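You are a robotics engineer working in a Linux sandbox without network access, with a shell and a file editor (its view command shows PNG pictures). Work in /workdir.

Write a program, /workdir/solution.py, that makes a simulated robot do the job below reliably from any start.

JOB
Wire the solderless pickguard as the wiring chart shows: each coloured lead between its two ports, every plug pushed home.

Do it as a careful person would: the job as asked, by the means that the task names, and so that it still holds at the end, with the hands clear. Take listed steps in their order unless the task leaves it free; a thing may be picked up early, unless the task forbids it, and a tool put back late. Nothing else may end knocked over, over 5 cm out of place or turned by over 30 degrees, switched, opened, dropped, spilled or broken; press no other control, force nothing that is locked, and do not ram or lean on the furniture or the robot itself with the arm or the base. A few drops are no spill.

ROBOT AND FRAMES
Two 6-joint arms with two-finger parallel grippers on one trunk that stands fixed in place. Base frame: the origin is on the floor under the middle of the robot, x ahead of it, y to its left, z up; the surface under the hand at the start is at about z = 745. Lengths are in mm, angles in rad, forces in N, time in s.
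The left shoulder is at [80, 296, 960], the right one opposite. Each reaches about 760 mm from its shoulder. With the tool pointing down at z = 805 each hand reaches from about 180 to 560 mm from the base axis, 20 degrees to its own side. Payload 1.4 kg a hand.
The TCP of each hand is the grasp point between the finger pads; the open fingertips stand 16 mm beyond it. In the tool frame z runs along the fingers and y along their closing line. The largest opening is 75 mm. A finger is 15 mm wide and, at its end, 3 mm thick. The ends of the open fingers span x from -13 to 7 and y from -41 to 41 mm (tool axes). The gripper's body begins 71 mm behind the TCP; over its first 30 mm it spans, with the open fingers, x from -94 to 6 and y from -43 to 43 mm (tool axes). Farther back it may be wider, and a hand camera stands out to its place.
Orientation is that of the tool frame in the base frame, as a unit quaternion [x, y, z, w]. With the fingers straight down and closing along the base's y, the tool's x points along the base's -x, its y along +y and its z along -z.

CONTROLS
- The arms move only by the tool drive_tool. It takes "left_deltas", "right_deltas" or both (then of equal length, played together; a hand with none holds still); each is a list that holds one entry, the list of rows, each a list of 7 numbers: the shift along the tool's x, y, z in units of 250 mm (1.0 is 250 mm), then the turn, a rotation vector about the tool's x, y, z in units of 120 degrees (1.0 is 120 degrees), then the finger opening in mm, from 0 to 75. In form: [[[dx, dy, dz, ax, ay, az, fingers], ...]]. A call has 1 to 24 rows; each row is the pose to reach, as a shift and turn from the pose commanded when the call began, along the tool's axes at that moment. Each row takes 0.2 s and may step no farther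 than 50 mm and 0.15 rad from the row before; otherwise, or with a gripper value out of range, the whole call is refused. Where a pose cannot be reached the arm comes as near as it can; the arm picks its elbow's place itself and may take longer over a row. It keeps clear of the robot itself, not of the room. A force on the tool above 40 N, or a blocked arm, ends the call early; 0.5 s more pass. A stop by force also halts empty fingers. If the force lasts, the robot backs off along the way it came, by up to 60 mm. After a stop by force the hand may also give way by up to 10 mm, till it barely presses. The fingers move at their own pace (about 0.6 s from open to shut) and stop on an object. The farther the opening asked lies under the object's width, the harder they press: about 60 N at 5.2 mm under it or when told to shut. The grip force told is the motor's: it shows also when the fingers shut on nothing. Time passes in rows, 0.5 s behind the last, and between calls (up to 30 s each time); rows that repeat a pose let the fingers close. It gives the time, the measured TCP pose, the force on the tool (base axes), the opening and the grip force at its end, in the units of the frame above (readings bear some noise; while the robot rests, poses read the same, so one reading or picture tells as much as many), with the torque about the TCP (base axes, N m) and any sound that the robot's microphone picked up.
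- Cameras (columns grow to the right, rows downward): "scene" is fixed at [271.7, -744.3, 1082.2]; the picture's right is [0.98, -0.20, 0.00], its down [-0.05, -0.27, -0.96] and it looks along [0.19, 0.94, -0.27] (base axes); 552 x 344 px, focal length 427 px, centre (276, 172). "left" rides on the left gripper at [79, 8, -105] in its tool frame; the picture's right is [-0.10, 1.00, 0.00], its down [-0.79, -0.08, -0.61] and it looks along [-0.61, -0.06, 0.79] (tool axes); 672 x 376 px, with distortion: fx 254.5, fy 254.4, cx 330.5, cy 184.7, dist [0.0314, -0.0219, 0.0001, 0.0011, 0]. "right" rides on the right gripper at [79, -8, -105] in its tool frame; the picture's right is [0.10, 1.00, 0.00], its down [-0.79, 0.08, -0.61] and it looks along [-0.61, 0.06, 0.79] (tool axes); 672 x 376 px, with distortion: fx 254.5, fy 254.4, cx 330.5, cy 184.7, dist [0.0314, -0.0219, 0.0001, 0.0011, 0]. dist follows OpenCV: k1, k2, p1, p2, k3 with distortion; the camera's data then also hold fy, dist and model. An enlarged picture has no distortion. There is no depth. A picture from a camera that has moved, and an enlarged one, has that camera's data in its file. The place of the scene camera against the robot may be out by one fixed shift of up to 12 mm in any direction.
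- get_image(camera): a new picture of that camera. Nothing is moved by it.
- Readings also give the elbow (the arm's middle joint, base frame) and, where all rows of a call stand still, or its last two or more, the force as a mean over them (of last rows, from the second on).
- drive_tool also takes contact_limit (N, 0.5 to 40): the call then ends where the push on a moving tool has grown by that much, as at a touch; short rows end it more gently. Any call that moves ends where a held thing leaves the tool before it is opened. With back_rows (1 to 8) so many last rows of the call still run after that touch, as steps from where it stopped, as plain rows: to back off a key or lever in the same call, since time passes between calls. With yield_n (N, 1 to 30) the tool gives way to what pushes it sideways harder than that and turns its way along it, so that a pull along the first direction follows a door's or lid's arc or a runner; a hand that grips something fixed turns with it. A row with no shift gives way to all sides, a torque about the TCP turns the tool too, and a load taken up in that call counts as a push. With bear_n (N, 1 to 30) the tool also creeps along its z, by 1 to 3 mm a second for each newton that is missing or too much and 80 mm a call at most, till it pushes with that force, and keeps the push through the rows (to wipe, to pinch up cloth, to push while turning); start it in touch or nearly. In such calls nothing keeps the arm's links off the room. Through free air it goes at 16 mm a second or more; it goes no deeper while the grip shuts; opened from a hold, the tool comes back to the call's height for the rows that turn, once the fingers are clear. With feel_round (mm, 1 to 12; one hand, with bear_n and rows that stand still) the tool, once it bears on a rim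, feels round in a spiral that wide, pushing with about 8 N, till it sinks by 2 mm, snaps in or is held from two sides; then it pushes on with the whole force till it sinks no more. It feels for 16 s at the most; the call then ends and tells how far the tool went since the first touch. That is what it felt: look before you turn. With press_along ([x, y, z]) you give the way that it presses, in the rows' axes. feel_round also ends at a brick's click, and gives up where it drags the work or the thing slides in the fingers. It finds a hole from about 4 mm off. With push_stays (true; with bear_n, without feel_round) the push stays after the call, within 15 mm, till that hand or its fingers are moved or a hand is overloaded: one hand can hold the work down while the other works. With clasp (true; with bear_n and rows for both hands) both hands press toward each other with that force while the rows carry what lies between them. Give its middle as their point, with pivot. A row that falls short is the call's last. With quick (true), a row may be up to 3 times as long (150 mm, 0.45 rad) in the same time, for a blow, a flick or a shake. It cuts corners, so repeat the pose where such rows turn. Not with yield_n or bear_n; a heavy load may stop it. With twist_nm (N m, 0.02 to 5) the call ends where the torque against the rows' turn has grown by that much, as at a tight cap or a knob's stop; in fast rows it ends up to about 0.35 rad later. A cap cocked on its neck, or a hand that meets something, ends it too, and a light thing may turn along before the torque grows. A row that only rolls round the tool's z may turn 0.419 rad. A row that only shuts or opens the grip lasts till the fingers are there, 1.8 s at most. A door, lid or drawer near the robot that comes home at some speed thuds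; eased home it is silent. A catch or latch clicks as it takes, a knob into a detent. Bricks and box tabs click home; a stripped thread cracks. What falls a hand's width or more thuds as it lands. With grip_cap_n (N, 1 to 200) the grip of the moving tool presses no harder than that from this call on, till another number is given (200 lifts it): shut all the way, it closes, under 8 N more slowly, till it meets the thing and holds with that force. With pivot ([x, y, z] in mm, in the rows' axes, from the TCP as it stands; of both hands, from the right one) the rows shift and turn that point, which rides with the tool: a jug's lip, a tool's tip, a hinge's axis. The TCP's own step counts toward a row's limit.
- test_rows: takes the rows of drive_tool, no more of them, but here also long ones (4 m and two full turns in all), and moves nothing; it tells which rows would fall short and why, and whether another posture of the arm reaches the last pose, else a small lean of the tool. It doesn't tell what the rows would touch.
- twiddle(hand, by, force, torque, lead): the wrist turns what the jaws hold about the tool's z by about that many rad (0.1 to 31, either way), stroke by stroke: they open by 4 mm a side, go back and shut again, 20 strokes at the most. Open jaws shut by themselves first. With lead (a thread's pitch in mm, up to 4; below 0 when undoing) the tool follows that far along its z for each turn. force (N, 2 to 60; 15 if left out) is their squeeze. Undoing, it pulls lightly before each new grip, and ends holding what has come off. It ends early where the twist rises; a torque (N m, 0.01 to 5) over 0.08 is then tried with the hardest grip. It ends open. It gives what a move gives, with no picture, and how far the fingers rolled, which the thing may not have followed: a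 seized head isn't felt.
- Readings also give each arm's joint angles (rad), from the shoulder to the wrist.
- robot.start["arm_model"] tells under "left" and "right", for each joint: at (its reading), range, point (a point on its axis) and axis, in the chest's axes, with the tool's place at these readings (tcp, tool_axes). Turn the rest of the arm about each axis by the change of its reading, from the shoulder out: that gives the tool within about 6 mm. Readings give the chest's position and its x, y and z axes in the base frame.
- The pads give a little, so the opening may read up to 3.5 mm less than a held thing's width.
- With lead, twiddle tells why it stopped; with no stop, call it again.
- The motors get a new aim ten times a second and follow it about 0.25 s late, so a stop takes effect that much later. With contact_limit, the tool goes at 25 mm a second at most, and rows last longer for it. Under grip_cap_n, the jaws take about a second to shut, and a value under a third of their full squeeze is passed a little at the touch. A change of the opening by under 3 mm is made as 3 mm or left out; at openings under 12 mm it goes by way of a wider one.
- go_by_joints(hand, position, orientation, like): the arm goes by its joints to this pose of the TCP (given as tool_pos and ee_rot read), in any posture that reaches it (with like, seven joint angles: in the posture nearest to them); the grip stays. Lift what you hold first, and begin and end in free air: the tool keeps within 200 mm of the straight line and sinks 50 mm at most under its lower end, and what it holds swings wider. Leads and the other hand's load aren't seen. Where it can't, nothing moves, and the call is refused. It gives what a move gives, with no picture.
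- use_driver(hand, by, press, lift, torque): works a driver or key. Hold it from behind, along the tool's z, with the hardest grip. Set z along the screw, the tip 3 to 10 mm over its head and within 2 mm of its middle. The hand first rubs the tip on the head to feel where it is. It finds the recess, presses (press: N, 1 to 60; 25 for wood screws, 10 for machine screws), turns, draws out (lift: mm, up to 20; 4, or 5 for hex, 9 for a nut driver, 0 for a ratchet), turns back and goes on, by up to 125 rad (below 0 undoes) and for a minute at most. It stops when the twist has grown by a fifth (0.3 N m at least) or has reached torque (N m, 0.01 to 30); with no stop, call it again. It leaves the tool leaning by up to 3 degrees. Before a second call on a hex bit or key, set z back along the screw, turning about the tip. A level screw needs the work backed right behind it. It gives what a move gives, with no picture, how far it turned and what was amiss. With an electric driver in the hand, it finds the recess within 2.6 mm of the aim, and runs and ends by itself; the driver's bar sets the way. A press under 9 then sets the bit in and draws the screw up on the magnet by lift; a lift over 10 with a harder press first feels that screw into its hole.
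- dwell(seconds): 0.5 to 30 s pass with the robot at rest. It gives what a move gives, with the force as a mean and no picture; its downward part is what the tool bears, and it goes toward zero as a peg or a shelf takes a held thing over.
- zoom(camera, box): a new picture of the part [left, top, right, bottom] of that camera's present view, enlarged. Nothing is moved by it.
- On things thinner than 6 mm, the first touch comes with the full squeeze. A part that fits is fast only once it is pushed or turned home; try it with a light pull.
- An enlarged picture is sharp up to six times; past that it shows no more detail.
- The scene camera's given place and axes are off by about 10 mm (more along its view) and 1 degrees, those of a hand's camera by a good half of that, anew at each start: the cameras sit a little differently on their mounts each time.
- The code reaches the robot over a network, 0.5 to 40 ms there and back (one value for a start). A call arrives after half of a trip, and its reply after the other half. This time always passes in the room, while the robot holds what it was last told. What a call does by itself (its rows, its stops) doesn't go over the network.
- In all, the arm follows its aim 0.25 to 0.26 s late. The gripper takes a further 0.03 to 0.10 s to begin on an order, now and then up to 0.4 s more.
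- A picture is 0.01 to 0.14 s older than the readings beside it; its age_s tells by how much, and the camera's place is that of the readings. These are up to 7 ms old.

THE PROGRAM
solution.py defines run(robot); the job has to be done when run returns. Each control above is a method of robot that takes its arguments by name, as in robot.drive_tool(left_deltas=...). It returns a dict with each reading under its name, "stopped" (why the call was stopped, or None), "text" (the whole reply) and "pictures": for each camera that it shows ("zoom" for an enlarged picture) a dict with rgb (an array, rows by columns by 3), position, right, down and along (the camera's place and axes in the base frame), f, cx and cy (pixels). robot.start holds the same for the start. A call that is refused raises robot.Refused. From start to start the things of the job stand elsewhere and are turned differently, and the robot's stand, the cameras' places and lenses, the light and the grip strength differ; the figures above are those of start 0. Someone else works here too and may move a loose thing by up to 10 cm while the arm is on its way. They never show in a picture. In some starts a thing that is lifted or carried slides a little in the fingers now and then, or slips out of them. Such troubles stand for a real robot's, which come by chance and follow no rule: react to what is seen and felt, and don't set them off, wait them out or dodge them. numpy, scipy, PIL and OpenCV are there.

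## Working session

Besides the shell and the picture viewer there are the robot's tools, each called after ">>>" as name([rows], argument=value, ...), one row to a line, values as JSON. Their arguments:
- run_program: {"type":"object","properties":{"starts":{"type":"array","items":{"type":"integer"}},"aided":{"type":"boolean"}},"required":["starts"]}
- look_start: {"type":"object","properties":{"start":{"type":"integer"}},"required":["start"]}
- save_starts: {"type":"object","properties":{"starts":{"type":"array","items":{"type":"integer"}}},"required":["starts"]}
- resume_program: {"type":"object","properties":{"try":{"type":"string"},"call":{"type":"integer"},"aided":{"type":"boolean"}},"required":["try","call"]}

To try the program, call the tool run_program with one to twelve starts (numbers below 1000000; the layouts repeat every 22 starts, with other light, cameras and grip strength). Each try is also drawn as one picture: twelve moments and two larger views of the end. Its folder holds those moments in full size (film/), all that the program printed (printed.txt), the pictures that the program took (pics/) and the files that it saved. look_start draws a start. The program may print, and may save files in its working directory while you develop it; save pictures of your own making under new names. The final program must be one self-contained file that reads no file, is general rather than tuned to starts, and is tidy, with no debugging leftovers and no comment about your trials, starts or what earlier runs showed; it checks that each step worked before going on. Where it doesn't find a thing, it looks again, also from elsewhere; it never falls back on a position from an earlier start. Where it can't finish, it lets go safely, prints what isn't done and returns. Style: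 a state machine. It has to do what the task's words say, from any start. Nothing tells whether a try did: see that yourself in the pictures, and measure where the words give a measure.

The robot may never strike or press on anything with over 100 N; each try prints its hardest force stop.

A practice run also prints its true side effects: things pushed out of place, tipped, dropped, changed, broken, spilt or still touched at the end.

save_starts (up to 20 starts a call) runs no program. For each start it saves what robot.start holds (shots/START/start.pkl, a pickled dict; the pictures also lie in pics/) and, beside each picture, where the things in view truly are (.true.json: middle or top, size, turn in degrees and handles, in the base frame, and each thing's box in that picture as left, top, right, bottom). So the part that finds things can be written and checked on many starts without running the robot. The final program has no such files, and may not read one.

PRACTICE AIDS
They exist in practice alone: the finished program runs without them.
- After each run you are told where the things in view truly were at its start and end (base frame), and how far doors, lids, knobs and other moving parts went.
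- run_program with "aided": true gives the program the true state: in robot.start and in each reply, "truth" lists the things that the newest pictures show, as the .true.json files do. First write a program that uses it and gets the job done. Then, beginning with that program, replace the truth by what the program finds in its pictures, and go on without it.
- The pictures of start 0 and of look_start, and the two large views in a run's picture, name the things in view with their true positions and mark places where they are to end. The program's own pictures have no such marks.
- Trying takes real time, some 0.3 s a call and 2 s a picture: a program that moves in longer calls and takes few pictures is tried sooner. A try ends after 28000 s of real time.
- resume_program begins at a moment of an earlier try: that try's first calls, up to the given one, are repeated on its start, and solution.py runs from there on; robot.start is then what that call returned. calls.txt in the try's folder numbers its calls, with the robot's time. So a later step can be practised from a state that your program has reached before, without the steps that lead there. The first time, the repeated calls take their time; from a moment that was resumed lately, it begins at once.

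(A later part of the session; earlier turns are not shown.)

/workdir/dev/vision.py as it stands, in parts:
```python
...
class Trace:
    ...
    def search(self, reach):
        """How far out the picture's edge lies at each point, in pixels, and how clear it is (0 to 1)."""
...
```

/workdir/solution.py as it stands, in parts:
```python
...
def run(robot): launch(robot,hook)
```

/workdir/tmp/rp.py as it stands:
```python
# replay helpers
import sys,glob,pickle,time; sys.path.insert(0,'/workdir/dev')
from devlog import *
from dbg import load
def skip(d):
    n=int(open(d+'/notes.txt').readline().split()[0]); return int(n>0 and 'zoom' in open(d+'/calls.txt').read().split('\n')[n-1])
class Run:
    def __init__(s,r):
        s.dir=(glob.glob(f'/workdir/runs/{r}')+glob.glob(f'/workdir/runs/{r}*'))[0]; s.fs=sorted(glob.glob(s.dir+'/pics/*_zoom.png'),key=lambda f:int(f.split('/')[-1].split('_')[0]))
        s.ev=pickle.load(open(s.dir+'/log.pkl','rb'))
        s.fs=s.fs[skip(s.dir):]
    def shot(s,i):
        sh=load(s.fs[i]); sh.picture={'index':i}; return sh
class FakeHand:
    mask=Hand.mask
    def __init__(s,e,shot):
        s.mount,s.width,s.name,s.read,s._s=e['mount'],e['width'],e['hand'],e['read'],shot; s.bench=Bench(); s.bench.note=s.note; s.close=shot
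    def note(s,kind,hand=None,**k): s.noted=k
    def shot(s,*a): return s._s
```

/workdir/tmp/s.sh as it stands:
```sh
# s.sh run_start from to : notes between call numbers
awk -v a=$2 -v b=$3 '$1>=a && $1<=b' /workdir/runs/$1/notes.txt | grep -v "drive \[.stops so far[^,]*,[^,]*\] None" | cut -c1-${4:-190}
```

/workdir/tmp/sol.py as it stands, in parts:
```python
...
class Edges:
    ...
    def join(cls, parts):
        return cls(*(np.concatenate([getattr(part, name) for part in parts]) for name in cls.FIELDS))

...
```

```bash
cd /workdir/tmp; ./s.sh 030_start17 285 335 210; cat mo.py
```

```text
285 t362.3 ===== CHOOSE green ['VOLUME TONE', 'TREBLE IN'] real 677 cpu 41
285 t362.3 ===== TAKE white ['SELECTOR N', 'NECK'] real 677 cpu 41
288 t366.3 l   fix [-80.65 278.66 138.64] jump [ 1.72 -1.69 -1.86] 0.4 deg share 0.83 1105 [123] w 23.8
291 t367.7 l   fix [-82.86 280.35  56.26] jump [ 0.04 -0.71  1.52] 0.2 deg share 0.81 690 [124, 125] w 23.8
291 t367.7 l     standing ('white', 1, 'rack -80 +281') [-80.73 280.96  14.31] up [2.79 1.24] yaw -3 share 0.54 162 [125]
293 t370.1 l   fix [-82.65 281.27  35.23] jump [-0.06  0.18  0.75] 0.2 deg share 0.85 539 [126] w 23.8
297 t372.9 l   fix [-83.63 281.44  43.74] jump [-0.35 -0.14 -0.7 ] 0.2 deg share 0.81 651 [127, 128] w 10.8
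297 t372.9 l     held [ 1.77  0.   20.39] lean 11.1 a -0.1 t -0.5 score 3.02 [128]
297 t372.9 ===== LIFT white ['SELECTOR N', 'NECK'] real 695 cpu 42
299 t378.7 ===== CATCH white ['SELECTOR N', 'NECK'] real 705 cpu 42
302 t386.7 r     loose  [ 91.29 126.04 454.65] up [-15.32 -23.46] yaw -131 share 0.74 220 [129] merit 0.82 off 61 deg [-22.12   9.33   6.17]
302 t386.7 !!!!! TROUBLE the white plug hangs out of reach
303 t386.7 SCENE 130
303 t386.7 ===== RECOVER white ['SELECTOR N', 'NECK'] real 728 cpu 47
308 t400.8 ===== LIFT white ['SELECTOR N', 'NECK'] real 737 cpu 47
308 t400.8 ===== CATCH white ['SELECTOR N', 'NECK'] real 737 cpu 47
311 t405.4 r     loose  [120.11 167.16 443.9 ] up [-16.88 -45.09] yaw -135 share 0.80 193 [131] merit 0.92 off 36 deg [-24.74  -7.31  62.87]
312 t410.5 r drive ['right hand out of reach, approached as far as the arm can: row 8 (row 8: joint 4 at its end (1 is at the shoulder); short by 6.0 mm and 0.035 rad)'] None F [-1.3 -1.  -0.5] w 35.8
313 t411.2 r drive ['right hand out of reach, approached as far as the arm can: row 1 (row 1: joint 4 at its end (1 is at the shoulder); short by 6.0 mm and 0.052 rad)'] None F [-1.5 -0.5  0.4] w 35.8
314 t411.9 r drive ['right hand out of reach, approached as far as the arm can: row 1 (row 1: joint 4 at its end (1 is at the shoulder); short by 6.0 mm and 0.052 rad)'] None F [-1.2 -0.4  0.4] w 35.8
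315 t412.6 r drive ['right hand out of reach, approached as far as the arm can: row 1 (row 1: joint 4 at its end (1 is at the shoulder); short by 8.0 mm and 0.07 rad)'] None F [-1.5 -1.1  0.1] w 35.8
316 t413.3 r drive ['right hand out of reach, approached as far as the arm can: row 1 (row 1: joint 4 at its end (1 is at the shoulder); short by 7.0 mm and 0.07 rad)'] None F [-2.3 -1.3  0.4] w 35.8
316 t413.3 !!!!! TROUBLE the right hand cannot reach where it is to go
317 t413.3 SCENE 132
317 t413.3 ===== RECOVER white ['SELECTOR N', 'NECK'] real 757 cpu 50
321 t417.4 r drive ['right hand out of reach, approached as far as the arm can: row 1 (row 1: joint 4 at its end (1 is at the shoulder); short by 7.0 mm and 0.0 rad)'] None F [-0.7  1.3  0.6] w 35.8
322 t418.1 r drive ['right hand out of reach, approached as far as the arm can: row 1 (row 1: joint 4 at its end (1 is at the shoulder); short by 7.0 mm and 0.0 rad)'] None F [ 2.   1.5 -1.6] w 35.8
323 t418.8 r drive ['right hand out of reach, approached as far as the arm can: row 1 (row 1: joint 4 at its end (1 is at the shoulder); short by 7.0 mm and 0.0 rad)'] None F [ 1.4  0.7 -1.2] w 35.8
324 t419.5 r drive ['right hand out of reach, approached as far as the arm can: row 1 (row 1: joint 4 at its end (1 is at the shoulder); short by 6.0 mm and 0.0 rad)'] None F [ 1.   1.5 -0.5] w 35.8
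325 t420.2 r drive ['right hand out of reach, approached as far as the arm can: row 1 (row 1: joint 4 at its end (1 is at the shoulder); short by 6.0 mm and 0.0 rad)'] None F [ 2.2  0.8 -1.1] w 35.8
325 t420.2 !!!!! TROUBLE the right hand cannot reach where it is to go
326 t420.2 SCENE 133
326 t420.2 ===== RECOVER white ['SELECTOR N', 'NECK'] real 766 cpu 50
330 t424.3 r drive ['right hand out of reach, approached as far as the arm can: row 1 (row 1: joint 4 at its end (1 is at the shoulder); short by 7.0 mm and 0.0 rad)'] None F [ 2.6  1.7 -1.3] w 35.8
331 t425.0 r drive ['right hand out of reach, approached as far as the arm can: row 1 (row 1: joint 4 at its end (1 is at the shoulder); short by 6.0 mm and 0.0 rad)'] None F [ 2.7  1.3 -0.9] w 35.8
332 t425.7 r drive ['right hand out of reach, approached as far as the arm can: row 1 (row 1: joint 4 at its end (1 is at the shoulder); short by 7.0 mm and 0.0 rad)'] None F [ 1.5  1.7 -0.3] w 35.8
333 t426.4 r drive ['right hand out of reach, approached as far as the arm can: row 1 (row 1: joint 4 at its end (1 is at the shoulder); short by 6.0 mm and 0.0 rad)'] None F [ 1.3  1.  -0.8] w 35.8
334 t427.1 r drive ['right hand out of reach, approached as far as the arm can: row 1 (row 1: joint 4 at its end (1 is at the shoulder); short by 6.0 mm and 0.0 rad)'] None F [ 0.8  0.8 -0.4] w 35.8
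334 t427.1 !!!!! TROUBLE the right hand cannot reach where it is to go
335 t427.1 SCENE 134
335 t427.1 END real 776 cpu 50
# mo.py cols scale overlay(0/1) run:idx[,idx..] ...   crop centre option via env CROP=x0,y0,x1,y1
import os
from rp import *
cols=int(sys.argv[1]); sc=float(sys.argv[2]); ov=int(sys.argv[3]); ims=[]
crop=[int(v) for v in os.environ.get('CROP','0,0,672,378').split(',')]
for a in sys.argv[4:]:
    r,ii=a.split(':'); R=Run(r if '_' in r else os.environ.get('RUN','024')+'_start'+r)
    for i in map(int,ii.split(',')):
        s=R.shot(i); k=sc*672/s.width; im=cv2.resize(s.rgb[:,:,::-1],(int(672*sc),int(378*sc)),interpolation=cv2.INTER_CUBIC if k>1 else cv2.INTER_AREA)
        g=float(os.environ.get('GAMMA',1)); im=(255*(im/255.)**g).astype(np.uint8)
        for e in R.ev if ov else []:
            if i in e.get('pics',[]) and 'camera' in e:
                fn={'standing':standing_plug,'loose':loose_plug}.get(e['kind'])
                if e['kind'] in('fix','lost') and ov>1:
                    b=Bench(); b.plugs=[Plug(*p) for p in e['plugs']]; fn=b.edges
                if fn:
                    t=Trace(s,fn(e['camera'][:3,3]),e['camera'])
                    for p in t.pixels[::2]: cv2.circle(im,tuple((p*k+(k-1)/2).round().astype(int)),1,(0,255,0) if e['kind'] in('fix','lost') else (255,0,255),-1)
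        x0,y0,x1,y1=[int(v*sc) for v in crop]; im=im[y0:y1,x0:x1].copy()
        cv2.putText(im,f'{r[-7:]}:{i}',(5,18),0,.55,(0,255,255),2); ims.append(im)
while len(ims)%cols: ims.append(ims[0]*0)
cv2.imwrite('/workdir/tmp/m.png',np.vstack([np.hstack(ims[k:k+cols]) for k in range(0,len(ims),cols)]))
```

```bash
cd /workdir/tmp; RUN=030 GAMMA=.8 python mo.py 3 .8 0 21:293,302,308,327,336,338 21:297,331,305
```

```text
(no output)
```

View /workdir/tmp/m.png

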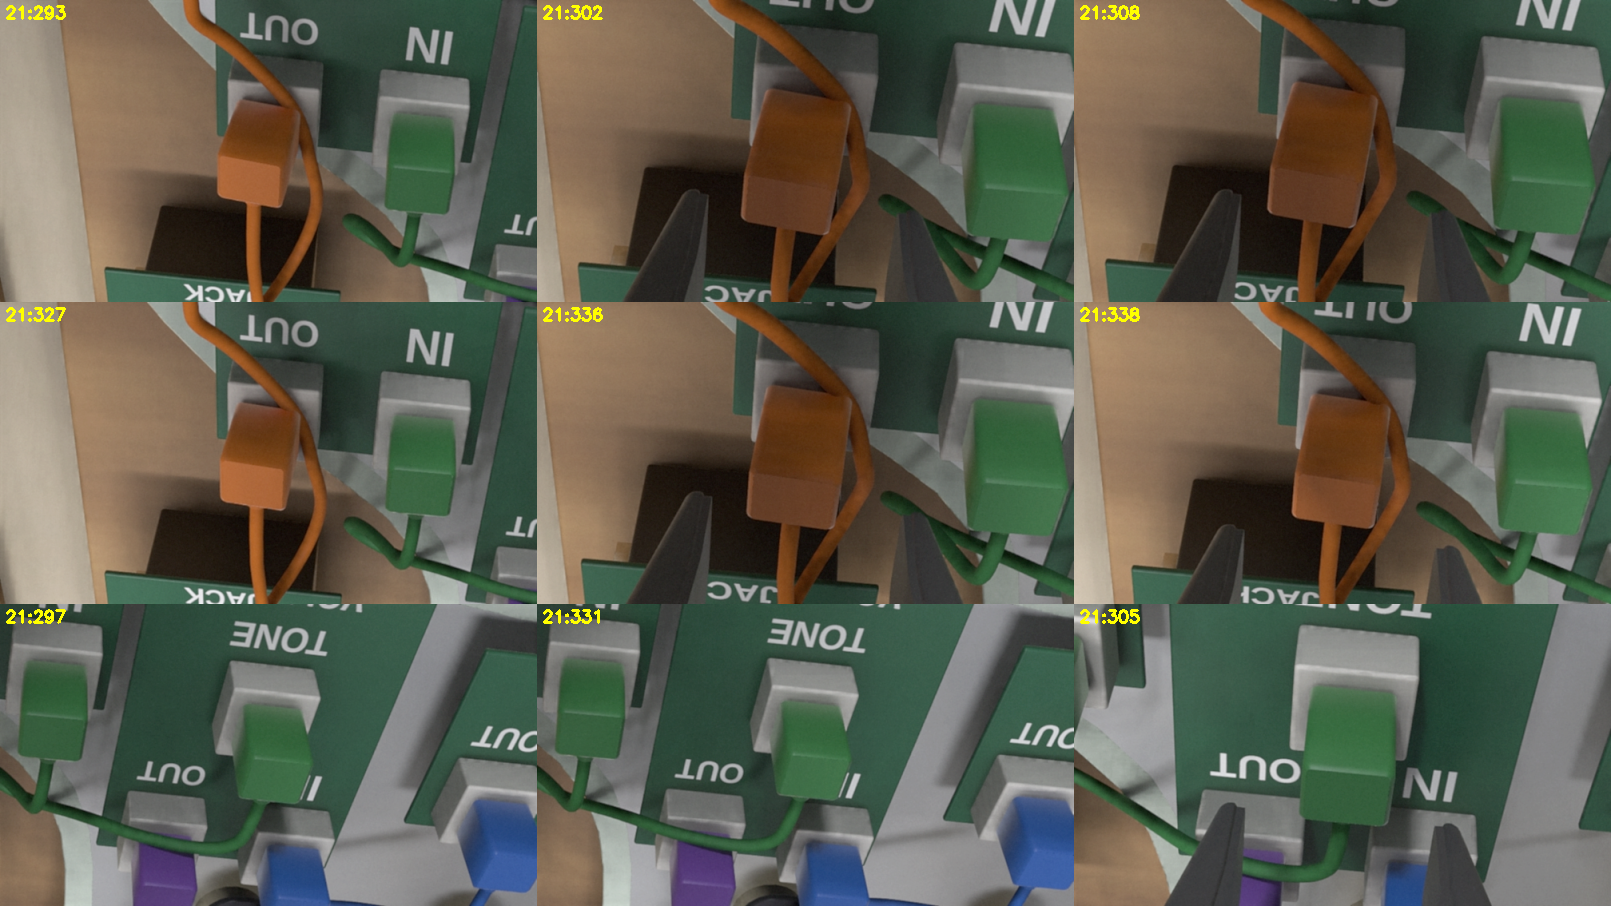

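```bash
cd /workdir/tmp; grep "=====" ../runs/030_start21/notes.txt | grep -n "orange" | head -30 | cut -c1-120; grep "=====" ../runs/030_start14/notes.txt | grep -n "orange" | head -30 | cut -c1-120
```

```text
18:125 t165.7 ===== TAKE orange ['VOLUME TONE', 'BASS'] real 274 cpu 14
19:136 t174.6 ===== LIFT orange ['VOLUME TONE', 'BASS'] real 289 cpu 14
20:138 t180.4 ===== CATCH orange ['VOLUME TONE', 'BASS'] real 296 cpu 15
21:148 t200.4 ===== LOWER orange ['VOLUME TONE', 'BASS'] real 328 cpu 19
22:153 t205.5 ===== SEAT orange ['VOLUME TONE', 'BASS'] real 342 cpu 19
23:166 t222.0 ===== SEAT orange ['VOLUME TONE', 'BASS'] real 376 cpu 20
24:189 t246.4 ===== CHOOSE orange ['VOLUME TONE', 'BASS'] real 427 cpu 21
25:189 t246.4 ===== WALK orange ['VOLUME TONE', 'BASS'] real 427 cpu 21
26:203 t261.0 ===== SEAT orange ['VOLUME TONE', 'TREBLE OUT'] real 449 cpu 22
27:234 t305.9 ===== CHOOSE orange ['VOLUME TONE', 'TREBLE OUT'] real 543 cpu 24
75:707 t916.4 ===== PRESS orange ['SELECTOR OUT', 'VOLUME IN'] real 1574 cpu 80
76:721 t931.3 ===== CHOOSE orange ['SELECTOR OUT', 'VOLUME IN'] real 1589 cpu 80
81:772 t958.1 ===== RECOVER orange ['SELECTOR OUT', 'VOLUME IN'] real 1634 cpu 85
82:778 t966.5 ===== CHOOSE orange ['SELECTOR OUT', 'VOLUME IN'] real 1638 cpu 85
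83:779 t966.5 ===== RECOVER orange ['SELECTOR OUT', 'VOLUME IN'] real 1639 cpu 85
84:783 t971.1 ===== CHOOSE orange ['SELECTOR OUT', 'VOLUME IN'] real 1642 cpu 85
85:784 t971.1 ===== RECOVER orange ['SELECTOR OUT', 'VOLUME IN'] real 1642 cpu 85
86:788 t975.7 ===== CHOOSE orange ['SELECTOR OUT', 'VOLUME IN'] real 1645 cpu 85
18:137 t177.9 ===== TAKE orange ['VOLUME TONE', 'BASS'] real 301 cpu 15
19:148 t186.8 ===== LIFT orange ['VOLUME TONE', 'BASS'] real 315 cpu 15
20:150 t192.6 ===== CATCH orange ['VOLUME TONE', 'BASS'] real 322 cpu 15
21:162 t214.9 ===== LOWER orange ['VOLUME TONE', 'BASS'] real 359 cpu 20
22:167 t219.9 ===== SEAT orange ['VOLUME TONE', 'BASS'] real 373 cpu 21
23:180 t236.8 ===== SEAT orange ['VOLUME TONE', 'BASS'] real 409 cpu 21
24:199 t261.9 ===== CHOOSE orange ['VOLUME TONE', 'BASS'] real 458 cpu 22
25:199 t261.9 ===== WALK orange ['VOLUME TONE', 'BASS'] real 458 cpu 22
26:217 t281.4 ===== SEAT orange ['VOLUME TONE', 'TREBLE OUT'] real 487 cpu 23
27:256 t335.8 ===== CHOOSE orange ['VOLUME TONE', 'TREBLE OUT'] real 597 cpu 26
75:724 t931.9 ===== PRESS orange ['SELECTOR OUT', 'VOLUME IN'] real 1620 cpu 80
76:738 t946.9 ===== CHOOSE orange ['SELECTOR OUT', 'VOLUME IN'] real 1634 cpu 80
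79:772 t961.1 ===== PRESS orange ['SELECTOR OUT', 'VOLUME IN'] real 1667 cpu 84
80:784 t974.1 ===== CHOOSE orange ['SELECTOR OUT', 'VOLUME IN'] real 1682 cpu 84
```

```bash
cd /workdir/tmp; ./s.sh 030_start21 166 236 170;  ./s.sh 030_start14 199 256 170
```

```text
166 t222.0 ===== SEAT orange ['VOLUME TONE', 'BASS'] real 376 cpu 20
168 t223.8 l   fix [-106.49   -8.09  123.98] jump [-1.82 -0.73  0.01] 0.3 deg share 0.78 1633 [72] w 10.9
170 t226.3 l   fix [-55.23 -38.46  94.49] jump [ 1.52  0.55 -0.61] 0.4 deg share 0.78 1430 [73] w 10.8
173 t228.4 l   fix [-59.17 -36.85  83.99] jump [-2.2  -1.21 -0.55] 0.3 deg share 0.71 1463 [74, 75] w 10.9
173 t228.4 l     held [ 5.24  0.   19.94] lean 23.5 a 0.1 t -1.0 score 3.34 [75]
173 t228.4 l      line miss=[-2.7   1.34 -0.45] F=[ 1.2 -3.4  0.3]
176 t230.9 l   fix [-55.24 -39.33  91.36] jump [-0.22 -0.08  0.61] 0.2 deg share 0.74 1556 [76, 77] w 10.9
176 t230.9 l     held [ 5.16  0.   19.89] lean 23.5 a -0.1 t 0.0 score 3.18 [77]
176 t230.9 l      line miss=[ 1.14 -1.3   6.99] F=[-0.3  1.6  0. ]
179 t233.1 l   fix [-54.4  -39.82  90.15] jump [ 0.12 -0.31 -0.22] 0.2 deg share 0.72 1557 [78, 79] w 10.9
179 t233.1 l     held [ 5.46  0.   19.94] lean 24.5 a 0.2 t 1.0 score 3.42 [79]
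179 t233.1 l      line miss=[ 1.48 -1.95  5.59] F=[ 1.1 -2.   0.7]
181 t238.8 l drive ['heard: snap'] None F [-1.5  0.  12. ] w 10.9
184 t241.9 l      push depth=30 force=23.6 snapped=True
187 t243.4 l   fix [-56.34 -38.06  76.96] jump [0.29 0.25 1.18] 0.1 deg share 0.74 1321 [80, 81] w 10.9
187 t243.4 l     held [ 5.16  0.   19.89] lean 23.5 a -0.2 t -1.0 score 2.30 [81]
187 t243.4 l      sunk nose=[ 0.51 -0.1  -7.35] F=[-3.5  4.8  2.2]
189 t246.4 ===== CHOOSE orange ['VOLUME TONE', 'BASS'] real 427 cpu 21
189 t246.4 ===== WALK orange ['VOLUME TONE', 'BASS'] real 427 cpu 21
192 t252.1 r   fix [-56.06 -37.82 140.21] jump [-0.41 -0.04 -0.27] 0.1 deg share 0.84 1653 [82] w 23.8
195 t253.2 r   fix [-54.76 -37.47  98.36] jump [0.32 0.26 0.2 ] 0.2 deg share 0.77 1715 [83, 84] w 23.8
195 t253.2 r     standing ('orange', 1, 'VOLUME TONE') [-53.02 -38.22  56.78] up [-0.57 -0.09] yaw 0 share 0.72 162 [84]
197 t255.7 r   fix [-53.57 -38.    79.09] jump [-0.14 -0.17  0.11] 0.1 deg share 0.80 1442 [85] w 23.8
199 t257.8 r   fix [-55.34 -38.05  77.69] jump [ 0.01  0.06 -0.2 ] 0.2 deg share 0.80 1441 [86] w 23.8
201 t261.0 r drive ['heard: pop'] None F [-0.3 -0.1 -0.5] w 10.8
203 t261.0 r   fix [-54.42 -39.25  90.86] jump [-0.04  0.08 -0.6 ] 0.2 deg share 0.77 1631 [87, 88] w 10.8
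203 t261.0 r     held [ 1.97  0.   20.63] lean 11.3 a -0.0 t -0.5 score 3.37 [88]
203 t261.0 ===== SEAT orange ['VOLUME TONE', 'TREBLE OUT'] real 449 cpu 22
204 t261.0 r   fix [-54.47 -39.31  90.84] jump [-0.04 -0.06 -0.03] 0.0 deg share 0.80 1526 [89] w 10.8
207 t271.5 r   fix [ -60.67 -110.85   93.21] jump [ 0.29 -1.14  0.23] 0.3 deg share 0.85 1581 [90] w 10.8
210 t273.6 r   fix [ -57.56 -107.84   89.14] jump [-0.    1.66  0.29] 0.2 deg share 0.82 1692 [91, 92] w 10.8
210 t273.6 r     held [ 1.9   0.   20.64] lean 10.8 a -0.0 t -0.5 score 3.02 [92]
210 t273.6 r      line miss=[1.65 1.02 4.42] F=[-0.1  0.7  1. ]
211 t275.8 r      line miss=[-0.6   0.13  2.69]
212 t278.0 r      line miss=[ 0.05 -0.03  2.91]
213 t282.5 r      push depth=14 force=29.2 snapped=False
216 t283.7 r   fix [ -57.56 -113.21   84.04] jump [ 0.68 -2.15  0.48] 0.3 deg share 0.82 1616 [93, 94] w 10.8
216 t283.7 r     held [ 1.82  0.   20.59] lean 10.8 a -0.1 t 0.0 score 2.79 [94]
216 t283.7 r      sunk nose=[ 1.72 -4.45 -0.61] F=[-1.6 -1.7 11.7]
220 t287.2 r   fix [ -59.47 -107.54   87.29] jump [-0.7   1.99 -0.57] 0.4 deg share 0.81 1685 [95, 96] w 10.8
220 t287.2 r     held [ 2.18 -0.01 20.28] lean 11.3 a 0.1 t 0.5 score 2.95 [96]
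220 t287.2 r      line miss=[-0.81  1.58  2.87] F=[0.2 0.4 1.8]
221 t292.1 r      push depth=14 force=26.6 snapped=False
224 t293.2 r   fix [ -57.49 -111.5    84.03] jump [ 0.8  -1.78  0.89] 0.3 deg share 0.83 1638 [97, 98] w 10.8
224 t293.2 r     held [ 2.1  -0.01 20.3 ] lean 10.8 a -0.0 t -0.5 score 2.95 [98]
224 t293.2 r      sunk nose=[ 1.72 -2.7  -0.36] F=[-1.1 -0.8 12.5]
228 t296.6 r   fix [ -59.48 -107.79   87.09] jump [-0.72  1.62 -0.96] 0.3 deg share 0.83 1687 [99, 100] w 10.8
228 t296.6 r     held [ 2.3  -0.02 20.07] lean 11.3 a -0.0 t 0.5 score 2.85 [100]
228 t296.6 r      line miss=[-1.1   1.19  2.84] F=[0.1 0.9 1.3]
229 t301.4 r drive ['heard: snap'] None F [-1.1 -0.1 25.1] w 10.8
229 t301.4 r      push depth=14 force=23.8 snapped=True
232 t302.1 r   fix [ -58.94 -109.54   78.27] jump [ 0.35 -0.54  1.25] 0.2 deg share 0.82 1543 [101, 102] w 10.8
232 t302.1 r     held [ 2.31 -0.02 20.14] lean 10.8 a 0.1 t -0.5 score 2.48 [102]
232 t302.1 r      sunk nose=[-0.15 -0.58 -6.02] F=[-2.8 -1.  16.6]
234 t305.9 ===== CHOOSE orange ['VOLUME TONE', 'TREBLE OUT'] real 543 cpu 24
234 t305.9 ===== TAKE purple ['VOLUME TONE', 'JACK SIG'] real 543 cpu 24
236 t308.5 r   fix [ -82.52 -319.74  139.18] jump [-0.39 -0.03 -0.02] 0.1 deg share 0.84 1224 [103] w 23.8
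199 t261.9 ===== CHOOSE orange ['VOLUME TONE', 'BASS'] real 458 cpu 22
199 t261.9 ===== WALK orange ['VOLUME TONE', 'BASS'] real 458 cpu 22
202 t267.8 r   fix [-56.35 -39.4  141.91] jump [-0.09 -0.36 -0.13] 0.2 deg share 0.86 1682 [83] w 23.8
205 t268.9 r   fix [-53.73 -37.8   99.55] jump [-0.08  0.21  0.2 ] 0.1 deg share 0.81 1748 [84, 85] w 23.8
205 t268.9 r     standing ('orange', 1, 'VOLUME TONE') [-53.03 -38.1   56.38] up [ 0.57 -0.38] yaw 1 share 0.61 179 [85]
207 t271.3 r   fix [-55.91 -37.95  76.2 ] jump [-0.12  0.23 -0.32] 0.1 deg share 0.83 1440 [86] w 23.8
209 t273.6 r   fix [-53.75 -37.95  79.32] jump [-0.03  0.08  0.41] 0.1 deg share 0.84 1473 [87] w 23.8
211 t275.8 r   fix [-54.59 -38.46  76.05] jump [ 0.15  0.   -0.2 ] 0.1 deg share 0.83 1436 [88] w 23.8
213 t278.1 r   fix [-55.32 -37.81  77.02] jump [ 0.08  0.08 -0.04] 0.1 deg share 0.84 1465 [89] w 23.8
215 t281.4 r drive ['heard: pop'] None F [-0.4 -0.4 -0.8] w 10.8
217 t281.4 r   fix [-54.79 -37.8   89.72] jump [ 0.07 -0.68 -0.76] 0.2 deg share 0.79 1677 [90, 91] w 10.8
217 t281.4 r     held [ 1.93  0.   20.43] lean 13.0 a 0.1 t 1.0 score 3.46 [91]
217 t281.4 ===== SEAT orange ['VOLUME TONE', 'TREBLE OUT'] real 487 cpu 23
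218 t281.4 r   fix [-54.77 -37.82  89.75] jump [ 0.02 -0.02  0.03] 0.0 deg share 0.83 1554 [92] w 10.8
221 t291.8 r   fix [ -58.79 -108.97   94.65] jump [ 0.48 -1.22  0.43] 0.2 deg share 0.90 1593 [93] w 10.8
224 t293.9 r   fix [ -59.33 -107.57   88.62] jump [-0.58  1.69  0.13] 0.2 deg share 0.85 1709 [94, 95] w 10.8
224 t293.9 r     held [ 1.77  0.   20.39] lean 12.5 a -0.1 t -0.5 score 3.43 [95]
224 t293.9 r      line miss=[0.54 1.27 4.25] F=[-1.1 -0.1  0.2]
225 t296.1 r      line miss=[-0.45 -0.54  1.3 ]
226 t298.3 r      line miss=[-0.12  0.32  4.08]
227 t302.8 r      push depth=14 force=26.4 snapped=False
230 t304.0 r   fix [ -58.33 -113.16   83.49] jump [ 0.86 -1.54  0.8 ] 0.2 deg share 0.86 1660 [96, 97] w 10.8
230 t304.0 r     held [ 1.46  0.   20.32] lean 11.5 a -0.2 t -1.0 score 3.05 [97]
230 t304.0 r      sunk nose=[ 2.02 -4.33 -0.73] F=[-2.5 -0.4  6.3]
234 t307.7 r   fix [ -59.18 -107.19   88.  ] jump [-0.86  1.44 -0.88] 0.2 deg share 0.82 1707 [98, 99] w 10.8
234 t307.7 r     held [ 1.78 -0.04 19.94] lean 11.5 a 0.1 t 0.0 score 3.23 [99]
234 t307.7 r      line miss=[0.15 1.86 4.01] F=[ 1.3 -0.1  0.4]
235 t312.5 r      push depth=14 force=27.7 snapped=False
238 t313.6 r   fix [ -58.04 -112.01   83.51] jump [ 0.68 -1.42  0.86] 0.2 deg share 0.85 1657 [100, 101] w 10.8
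238 t313.6 r     held [ 1.86 -0.04 20.  ] lean 11.5 a 0.1 t 0.0 score 3.21 [101]
238 t313.6 r      sunk nose=[ 1.14 -3.26 -0.55] F=[-1.4 -0.9  6.9]
242 t317.0 r   fix [ -59.13 -107.8    87.58] jump [-0.43  1.29 -0.75] 0.2 deg share 0.86 1706 [102, 103] w 10.8
242 t317.0 r     held [ 1.95 -0.06 19.63] lean 11.5 a -0.1 t 0.0 score 3.33 [103]
242 t317.0 r      line miss=[-0.1   1.15  3.86] F=[-0.4 -0.1  1.2]
243 t321.8 r      push depth=14 force=27.1 snapped=False
246 t323.0 r   fix [ -58.16 -111.07   83.51] jump [0.32 0.07 0.85] 0.1 deg share 0.85 1659 [104, 105] w 10.8
246 t323.0 r     held [ 2.04 -0.06 19.68] lean 11.5 a 0.1 t 0.0 score 3.23 [105]
246 t323.0 r      sunk nose=[ 0.82 -2.23 -0.28] F=[-1.9  0.1  7.9]
250 t326.4 r   fix [ -58.02 -109.6    85.95] jump [-0.42 -0.05 -1.1 ] 0.1 deg share 0.85 1698 [106, 107] w 10.8
250 t326.4 r     held [ 2.12 -0.08 19.52] lean 11.5 a -0.0 t 0.0 score 3.32 [107]
250 t326.4 r      line miss=[ 0.8  -0.71  2.3 ] F=[ 0.1 -1.   0.5]
251 t331.2 r drive ['heard: snap'] None F [-1.7 -1.2 19.4] w 10.8
251 t331.2 r      push depth=14 force=18.9 snapped=True
254 t331.9 r   fix [ -58.96 -109.52   77.93] jump [0.37 0.03 1.58] 0.2 deg share 0.87 1577 [108, 109] w 10.8
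254 t331.9 r     held [ 1.97 -0.08 19.48] lean 11.0 a -0.1 t -0.5 score 2.87 [109]
254 t331.9 r      sunk nose=[-0.2  -0.56 -5.67] F=[-0.5 -0.9 16.4]
256 t335.8 ===== CHOOSE orange ['VOLUME TONE', 'TREBLE OUT'] real 597 cpu 26
256 t335.8 ===== TAKE purple ['VOLUME TONE', 'JACK SIG'] real 597 cpu 26
```

```bash
cd /workdir/tmp; RUN=030 GAMMA=.8 python mo.py 3 .8 0 21:82,85,87,90,91,92,93,94,102
```

```text
(no output)
```

View /workdir/tmp/m.png

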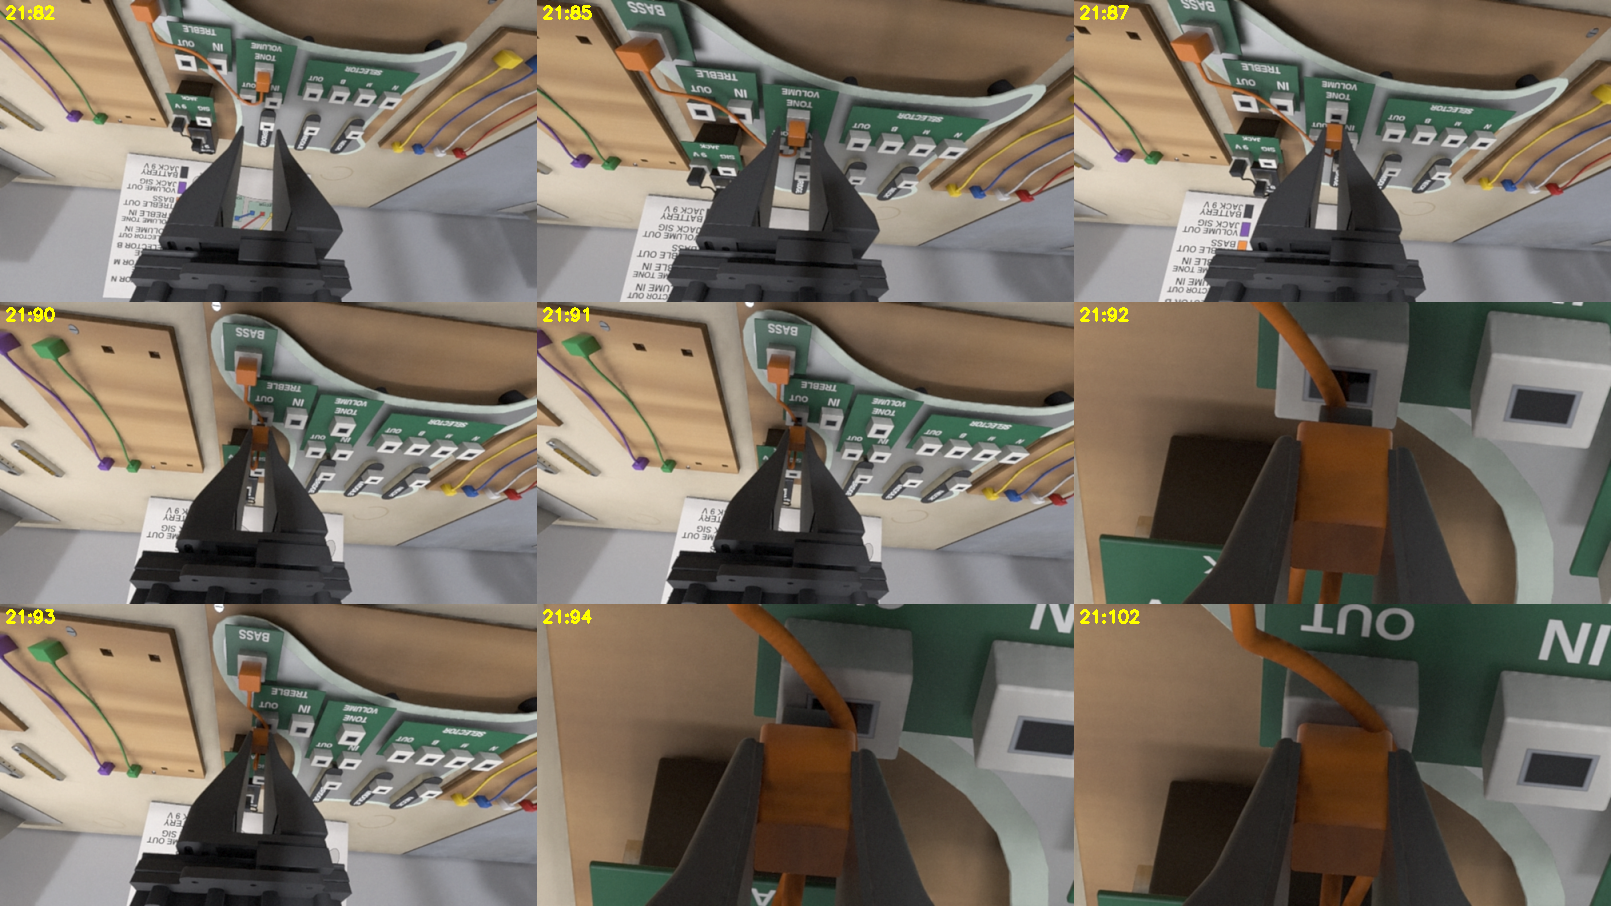

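```bash
cd /workdir/tmp; cat > st.py <<'E'
# st.py RUN : insertion statistics
import sys,glob,re
import numpy as np
tot=0;first=0
for f in sorted(glob.glob(f'/workdir/runs/{sys.argv[1]}_*/notes.txt')):
    out=[];cur=None;walk=False
    for l in open(f):
        m=re.search(r'===== (\w+) (\w+) (\[.*\])',l)
        if m:
            if cur and cur['n']:
                tot+=1; first+=cur['n']==1
                if cur['n']>1 or cur['walk'] or cur['z']>-6.4 or len(sys.argv)>2: out.append(f"{cur['call']}:{cur['c']}{'W' if cur['walk'] else ''} {cur['h']}->{cur['t']} n={cur['n']} z={cur['z']:.1f} F={cur['F']:.0f}")
            cur=None
            if m[1]=='SEAT': cur=dict(c=m[2],T=eval(m[3]),n=0,walk=walk,call=l.split()[0])
            walk=m[1]=='WALK'
        m=re.search(r' ([lr]) +sunk nose=\[(.*?)\] F=\[(.*?)\]',l)
        if m and cur: cur['n']+=1; cur['z']=float(m[2].split()[2]); cur['F']=float(m[3].split()[2]); cur['h']=m[1]; cur['t']=cur['T'][m[1]=='r']
    print(f.split('/')[-2],'; '.join(out))
print(tot,first)
E
python st.py 030
```

```text
030_start10 46:white l->SELECTOR N n=1 z=-6.1 F=9; 92:whiteW l->NECK n=1 z=-7.8 F=6; 183:yellowW l->MIDDLE n=1 z=-7.9 F=5; 234:red r->BRIDGE n=3 z=-6.6 F=6; 361:blackW r->BATTERY n=1 z=-7.5 F=4; 606:blue l->SELECTOR OUT n=1 z=-6.2 F=10
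030_start11 87:blackW r->BATTERY n=1 z=-7.1 F=4; 326:white r->SELECTOR N n=3 z=-6.9 F=8; 479:red r->BRIDGE n=2 z=-7.2 F=6; 551:blue l->SELECTOR OUT n=2 z=-6.9 F=8; 576:blue r->VOLUME IN n=2 z=-7.3 F=6
030_start12 84:whiteW l->NECK n=1 z=-6.4 F=8; 173:yellowW l->MIDDLE n=1 z=-7.1 F=7; 328:blackW r->BATTERY n=1 z=-7.5 F=7
030_start14 90:blackW r->JACK 9V n=1 z=-7.4 F=6; 120:blackW r->BATTERY n=1 z=-7.0 F=5; 217:orangeW r->TREBLE OUT n=4 z=-5.7 F=16; 337:purpleW r->VOLUME OUT n=1 z=-7.5 F=7; 385:green l->VOLUME TONE n=2 z=-6.4 F=3
030_start16 40:white r->NECK n=5 z=-6.8 F=2; 272:black l->BATTERY n=2 z=-7.5 F=5
030_start17 
030_start18 
030_start2 90:whiteW l->NECK n=1 z=-7.7 F=8; 349:orange r->BASS n=2 z=-6.8 F=16
030_start20 
030_start21 81:blackW r->JACK 9V n=1 z=-6.8 F=13; 108:blackW r->BATTERY n=1 z=-7.0 F=7; 203:orangeW r->TREBLE OUT n=3 z=-6.0 F=17; 280:purple l->VOLUME TONE n=3 z=-6.7 F=3; 346:purpleW r->VOLUME OUT n=1 z=-7.5 F=13
030_start6 100:whiteW l->NECK n=1 z=-8.5 F=8
030_start9 89:blackW r->BATTERY n=1 z=-7.6 F=2; 353:white l->NECK n=3 z=-6.6 F=7
190 177
```

```bash
cd /workdir/tmp; grep -n "TROUBLE" -B16 -A22 ../runs/030_start18/notes.txt | cut -c1-200; cat pl2.py
```

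```text
200-273 t370.2 l     loose  [ 109.63 -149.01  453.46] up [-41.1   39.88] yaw 161 share 0.83 238 [114] merit 1.29 off 12 deg [21.78 -2.49  4.78]
201-275 t374.7 l     loose  [ 108.45 -147.49  452.13] up [-40.72  40.24] yaw 164 share 0.84 246 [115] merit 1.24 off 1 deg [ 0.12  0.65 -2.24]
202-277 t376.5 l     loose  [ 108.32 -147.53  451.82] up [-40.72  40.23] yaw 157 share 0.86 245 [116] merit 1.23 off 0 deg [-0.15 -0.13 -0.27]
203-279 t378.6 l     held [ 2.89  0.   19.86] lean 12.5 a 0.1 t 0.5 score 3.47 [117]
204-280 t381.8 ===== LOWER orange ['TREBLE OUT', 'BASS'] real 692 cpu 39
205-282 t385.5 r   fix [ -60.73 -223.81  155.23] jump [-0.27 -0.21 -0.49] 0.2 deg share 0.79 1635 [118] w 10.9
206-283 t385.5 l   fix [ -57.84 -101.99  151.81] jump [1.62 0.94 0.31] 0.4 deg share 0.83 1487 [119] w 10.9
207-285 t387.0 l   fix [ -59.31 -109.19  101.21] jump [-0.03  0.44 -0.51] 0.1 deg share 0.84 1398 [120] w 10.9
208-285 t387.0 ===== SEAT orange ['TREBLE OUT', 'BASS'] real 709 cpu 40
209-287 t388.3 l   fix [ -58.27 -110.03   96.04] jump [ 0.05 -0.22 -0.06] 0.1 deg share 0.84 1375 [121] w 10.9
210-290 t390.4 l   fix [ -57.84 -110.65   89.  ] jump [-0.96 -0.75  0.19] 0.1 deg share 0.83 1474 [122, 123] w 10.9
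211-290 t390.4 l     held [ 3.2   0.   19.94] lean 13.5 a 0.2 t 1.0 score 3.39 [123]
212-290 t390.4 l      line miss=[ 0.39 -1.38  4.75] F=[ 0.  -0.3  0.4]
213-291 t392.7 l      line miss=[-0.43  0.73  3.07]
214-292 t394.8 l      line miss=[0.01 0.6  4.01]
215-293 t398.3 l drive ['stopped in row 15 (left hand): the force on the tool passed its limit at 40 N (the readings are from after the stop); the commanded pose is now the measured one'] stopped in r
216:293 t398.3 !!!!! TROUBLE stopped in row 15 (left hand): the force on the tool passed its limit at 40 N (the readings are from after the stop); the commanded pose is now the measured one
217-294 t398.3 SCENE 124
218-294 t398.3 ===== RECOVER orange ['TREBLE OUT', 'BASS'] real 731 cpu 40
219-296 t400.6 ===== LOWER orange ['TREBLE OUT', 'BASS'] real 734 cpu 40
220-298 t401.8 r   fix [ -58.35 -222.48  153.64] jump [ 0.51 -1.07 -0.37] 0.3 deg share 0.78 1644 [125] w 10.9
221-299 t401.8 l   fix [ -58.94 -104.39  148.61] jump [-0.22  0.42 -1.04] 0.3 deg share 0.82 1492 [126] w 10.9
222-301 t403.1 l   fix [ -57.8  -109.8   102.04] jump [0.97 0.28 0.46] 0.3 deg share 0.84 1401 [127] w 10.9
223-301 t403.1 ===== SEAT orange ['TREBLE OUT', 'BASS'] real 744 cpu 41
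224-303 t404.4 l   fix [ -57.79 -109.77   94.84] jump [ 0.51  0.31 -0.  ] 0.1 deg share 0.85 1378 [128] w 10.9
225-306 t406.5 l   fix [ -60.11 -109.34   89.32] jump [-1.68 -1.06  0.18] 0.3 deg share 0.81 1491 [129, 130] w 10.9
226-306 t406.5 l     held [ 2.97  0.   19.84] lean 13.0 a -0.2 t -0.5 score 3.44 [130]
227-306 t406.5 l      line miss=[-1.21 -0.14  5.24] F=[-0.6  0.1  1. ]
228-307 t408.8 l      line miss=[0.51 0.13 3.22]
229-308 t410.9 l      line miss=[0.02 1.19 1.16]
230-310 t416.4 l drive ['heard: snap'] None F [-1.5  1.8 16.6] w 10.9
231-311 t417.3 l      push depth=22 force=22.1 snapped=True
232-314 t418.5 l   fix [ -58.24 -109.07   76.68] jump [1.02 0.46 0.82] 0.2 deg share 0.79 1368 [131, 132] w 10.9
233-314 t418.5 l     held [ 2.89  0.   19.86] lean 12.5 a -0.0 t -0.5 score 3.08 [132]
234-314 t418.5 l      sunk nose=[ 0.27 -0.2  -7.43] F=[-1.4  1.5  9.5]
235-316 t421.4 ===== SEAT orange ['TREBLE OUT', 'BASS'] real 777 cpu 41
236-318 t424.6 r   fix [ -60.65 -225.5   125.02] jump [0.   1.29 0.78] 0.3 deg share 0.74 1634 [133] w 10.9
237-320 t428.4 r   fix [-103.43 -122.69   93.23] jump [ 0.67 -0.95 -0.27] 0.1 deg share 0.82 1490 [134] w 10.9
238-323 t430.5 r   fix [-103.72 -122.79   87.87] jump [-0.88  1.01  0.16] 0.2 deg share 0.77 1542 [135, 136] w 10.9
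import sys,pickle,time; sys.path.insert(0,'/workdir/dev')
import plan
from machine import *
class Rb: start=pickle.load(open('shots/0/start.pkl','rb'))
for x,y in ((420,45),(470,-5),(470,45),(470,-105),(420,-105),(370,45),(470,-55),(370,-55),(370,-5),(420,95),(470,95),(370,95),(370,-105)):
    b=Bench(); b.base=inv(shift(x,y,739)); b.hands=[Hand(Rb,n,b) for n in('left','right')]
    P=Planner(b); o=P.order(); print(x,y,o,[round(h.room(pointing((-45,190*h.side,220),5)),2) for h in b.hands],[round(P.nearest_hand(np.array([-75,yy,51]))[1].room(pointing((-75,yy,170),15)),2) for yy in(40,-90)],'look',[[round(h.room(pointing((a,c*h.side,z),12)),2) for a,c,z in PLUG_LOOKOUTS] for h in b.hands])
    taken=frozenset();out=[]
    for col in o:
        s=col+' '
        p=P.first_ports(col,taken,*map(P.ports_for,b.hands))
        s+='/'.join(f'{a}@{P.lean[h,a]}' for h,a in zip(b.hands,p))
        final=set(p)==set(CHART[col]); k=next(i for i,h in enumerate(b.hands) if (h.side==outward(col))!=final); h2=b.hands[1-k]
        for sw in np.radians((0,20,40)):
            rm=[h2.room(shift(*(HOLES[p[k]]+(-APART*np.sin(sw),APART*h2.side*np.cos(sw),z)))@turn('x',-t*h2.side)@inv(upright_hold(P.lean[h2,p[1-k]]))) for z,t in((80,26),(50,32))]
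            if min(rm)>.08: break
        rm+=[b.hands[k].room(shift(*(HOLES[p[k]]+75*UP))@turn('x',12*h2.side)@inv(upright_hold(P.lean[b.hands[k],p[k]])))]
        if min(rm)<0.05 or sw: s+=f' [WAIT {np.degrees(sw):.0f} {np.round(rm,2)}]'
        while set(p)!=set(CHART[col]):
            n=P.walks(CHART[col],taken)[p][1]; k=int(n[0]==p[0]); l,h=P.mover(p[k],n[k]); s+=f' [{p[k]}>{n[k]} {h.name[0]}{l}]'; p=n
            if set(p)==set(CHART[col]): s+=' detour %.2f'%h.room(shift(*(HOLES[p[1-k]]+(0,100*outward(col),50)))@inv(upright_hold(l)))
        out.append(s); taken|=set(CHART[col])
    print('    ','\n     '.join(x for x in out if '[' in x or 'NONE' in x))
```

```bash
cd /workdir/tmp; cat > ov.py <<'E'
# ov.py RUN : first CHECK wide pictures of each start
import sys,glob,re,subprocess,os
args=[]
for f in sorted(glob.glob(f'/workdir/runs/{sys.argv[1]}_*/notes.txt')):
    L=open(f).read().split('\n'); i=[k for k,l in enumerate(L) if '== CHECK' in l]
    if not i or (len(sys.argv)>2 and f.split('/')[-2].split('start')[1] not in sys.argv[2:]): continue
    fx=[l for l in L[i[0]:] if '  fix' in l]
    p=[]
    for yy in(40,-90):
        c=[l for l in fx if abs(float(re.search(r'fix \[(.*?)\]',l)[1].split()[1])-yy)<6 and float(re.search(r'fix \[(.*?)\]',l)[1].split()[2])>160][:1]
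        p+=[re.search(r'\[(\d+)\] w',l)[1] for l in c]
    args.append(f.split('/')[-2]+':'+','.join(p))
print(args)
subprocess.run(['python','mo.py','4','1.5','0',*args],env=dict(os.environ,CROP='200,20,470,230',GAMMA='.8'))
E
python ov.py 030 2 9 10 12 14 16 21 11
```

```text
['030_start10:264,274', '030_start11:245,255', '030_start12:248,258', '030_start14:286,296', '030_start16:230,240', '030_start2:231,241', '030_start21:280,290', '030_start9:241,251']
```

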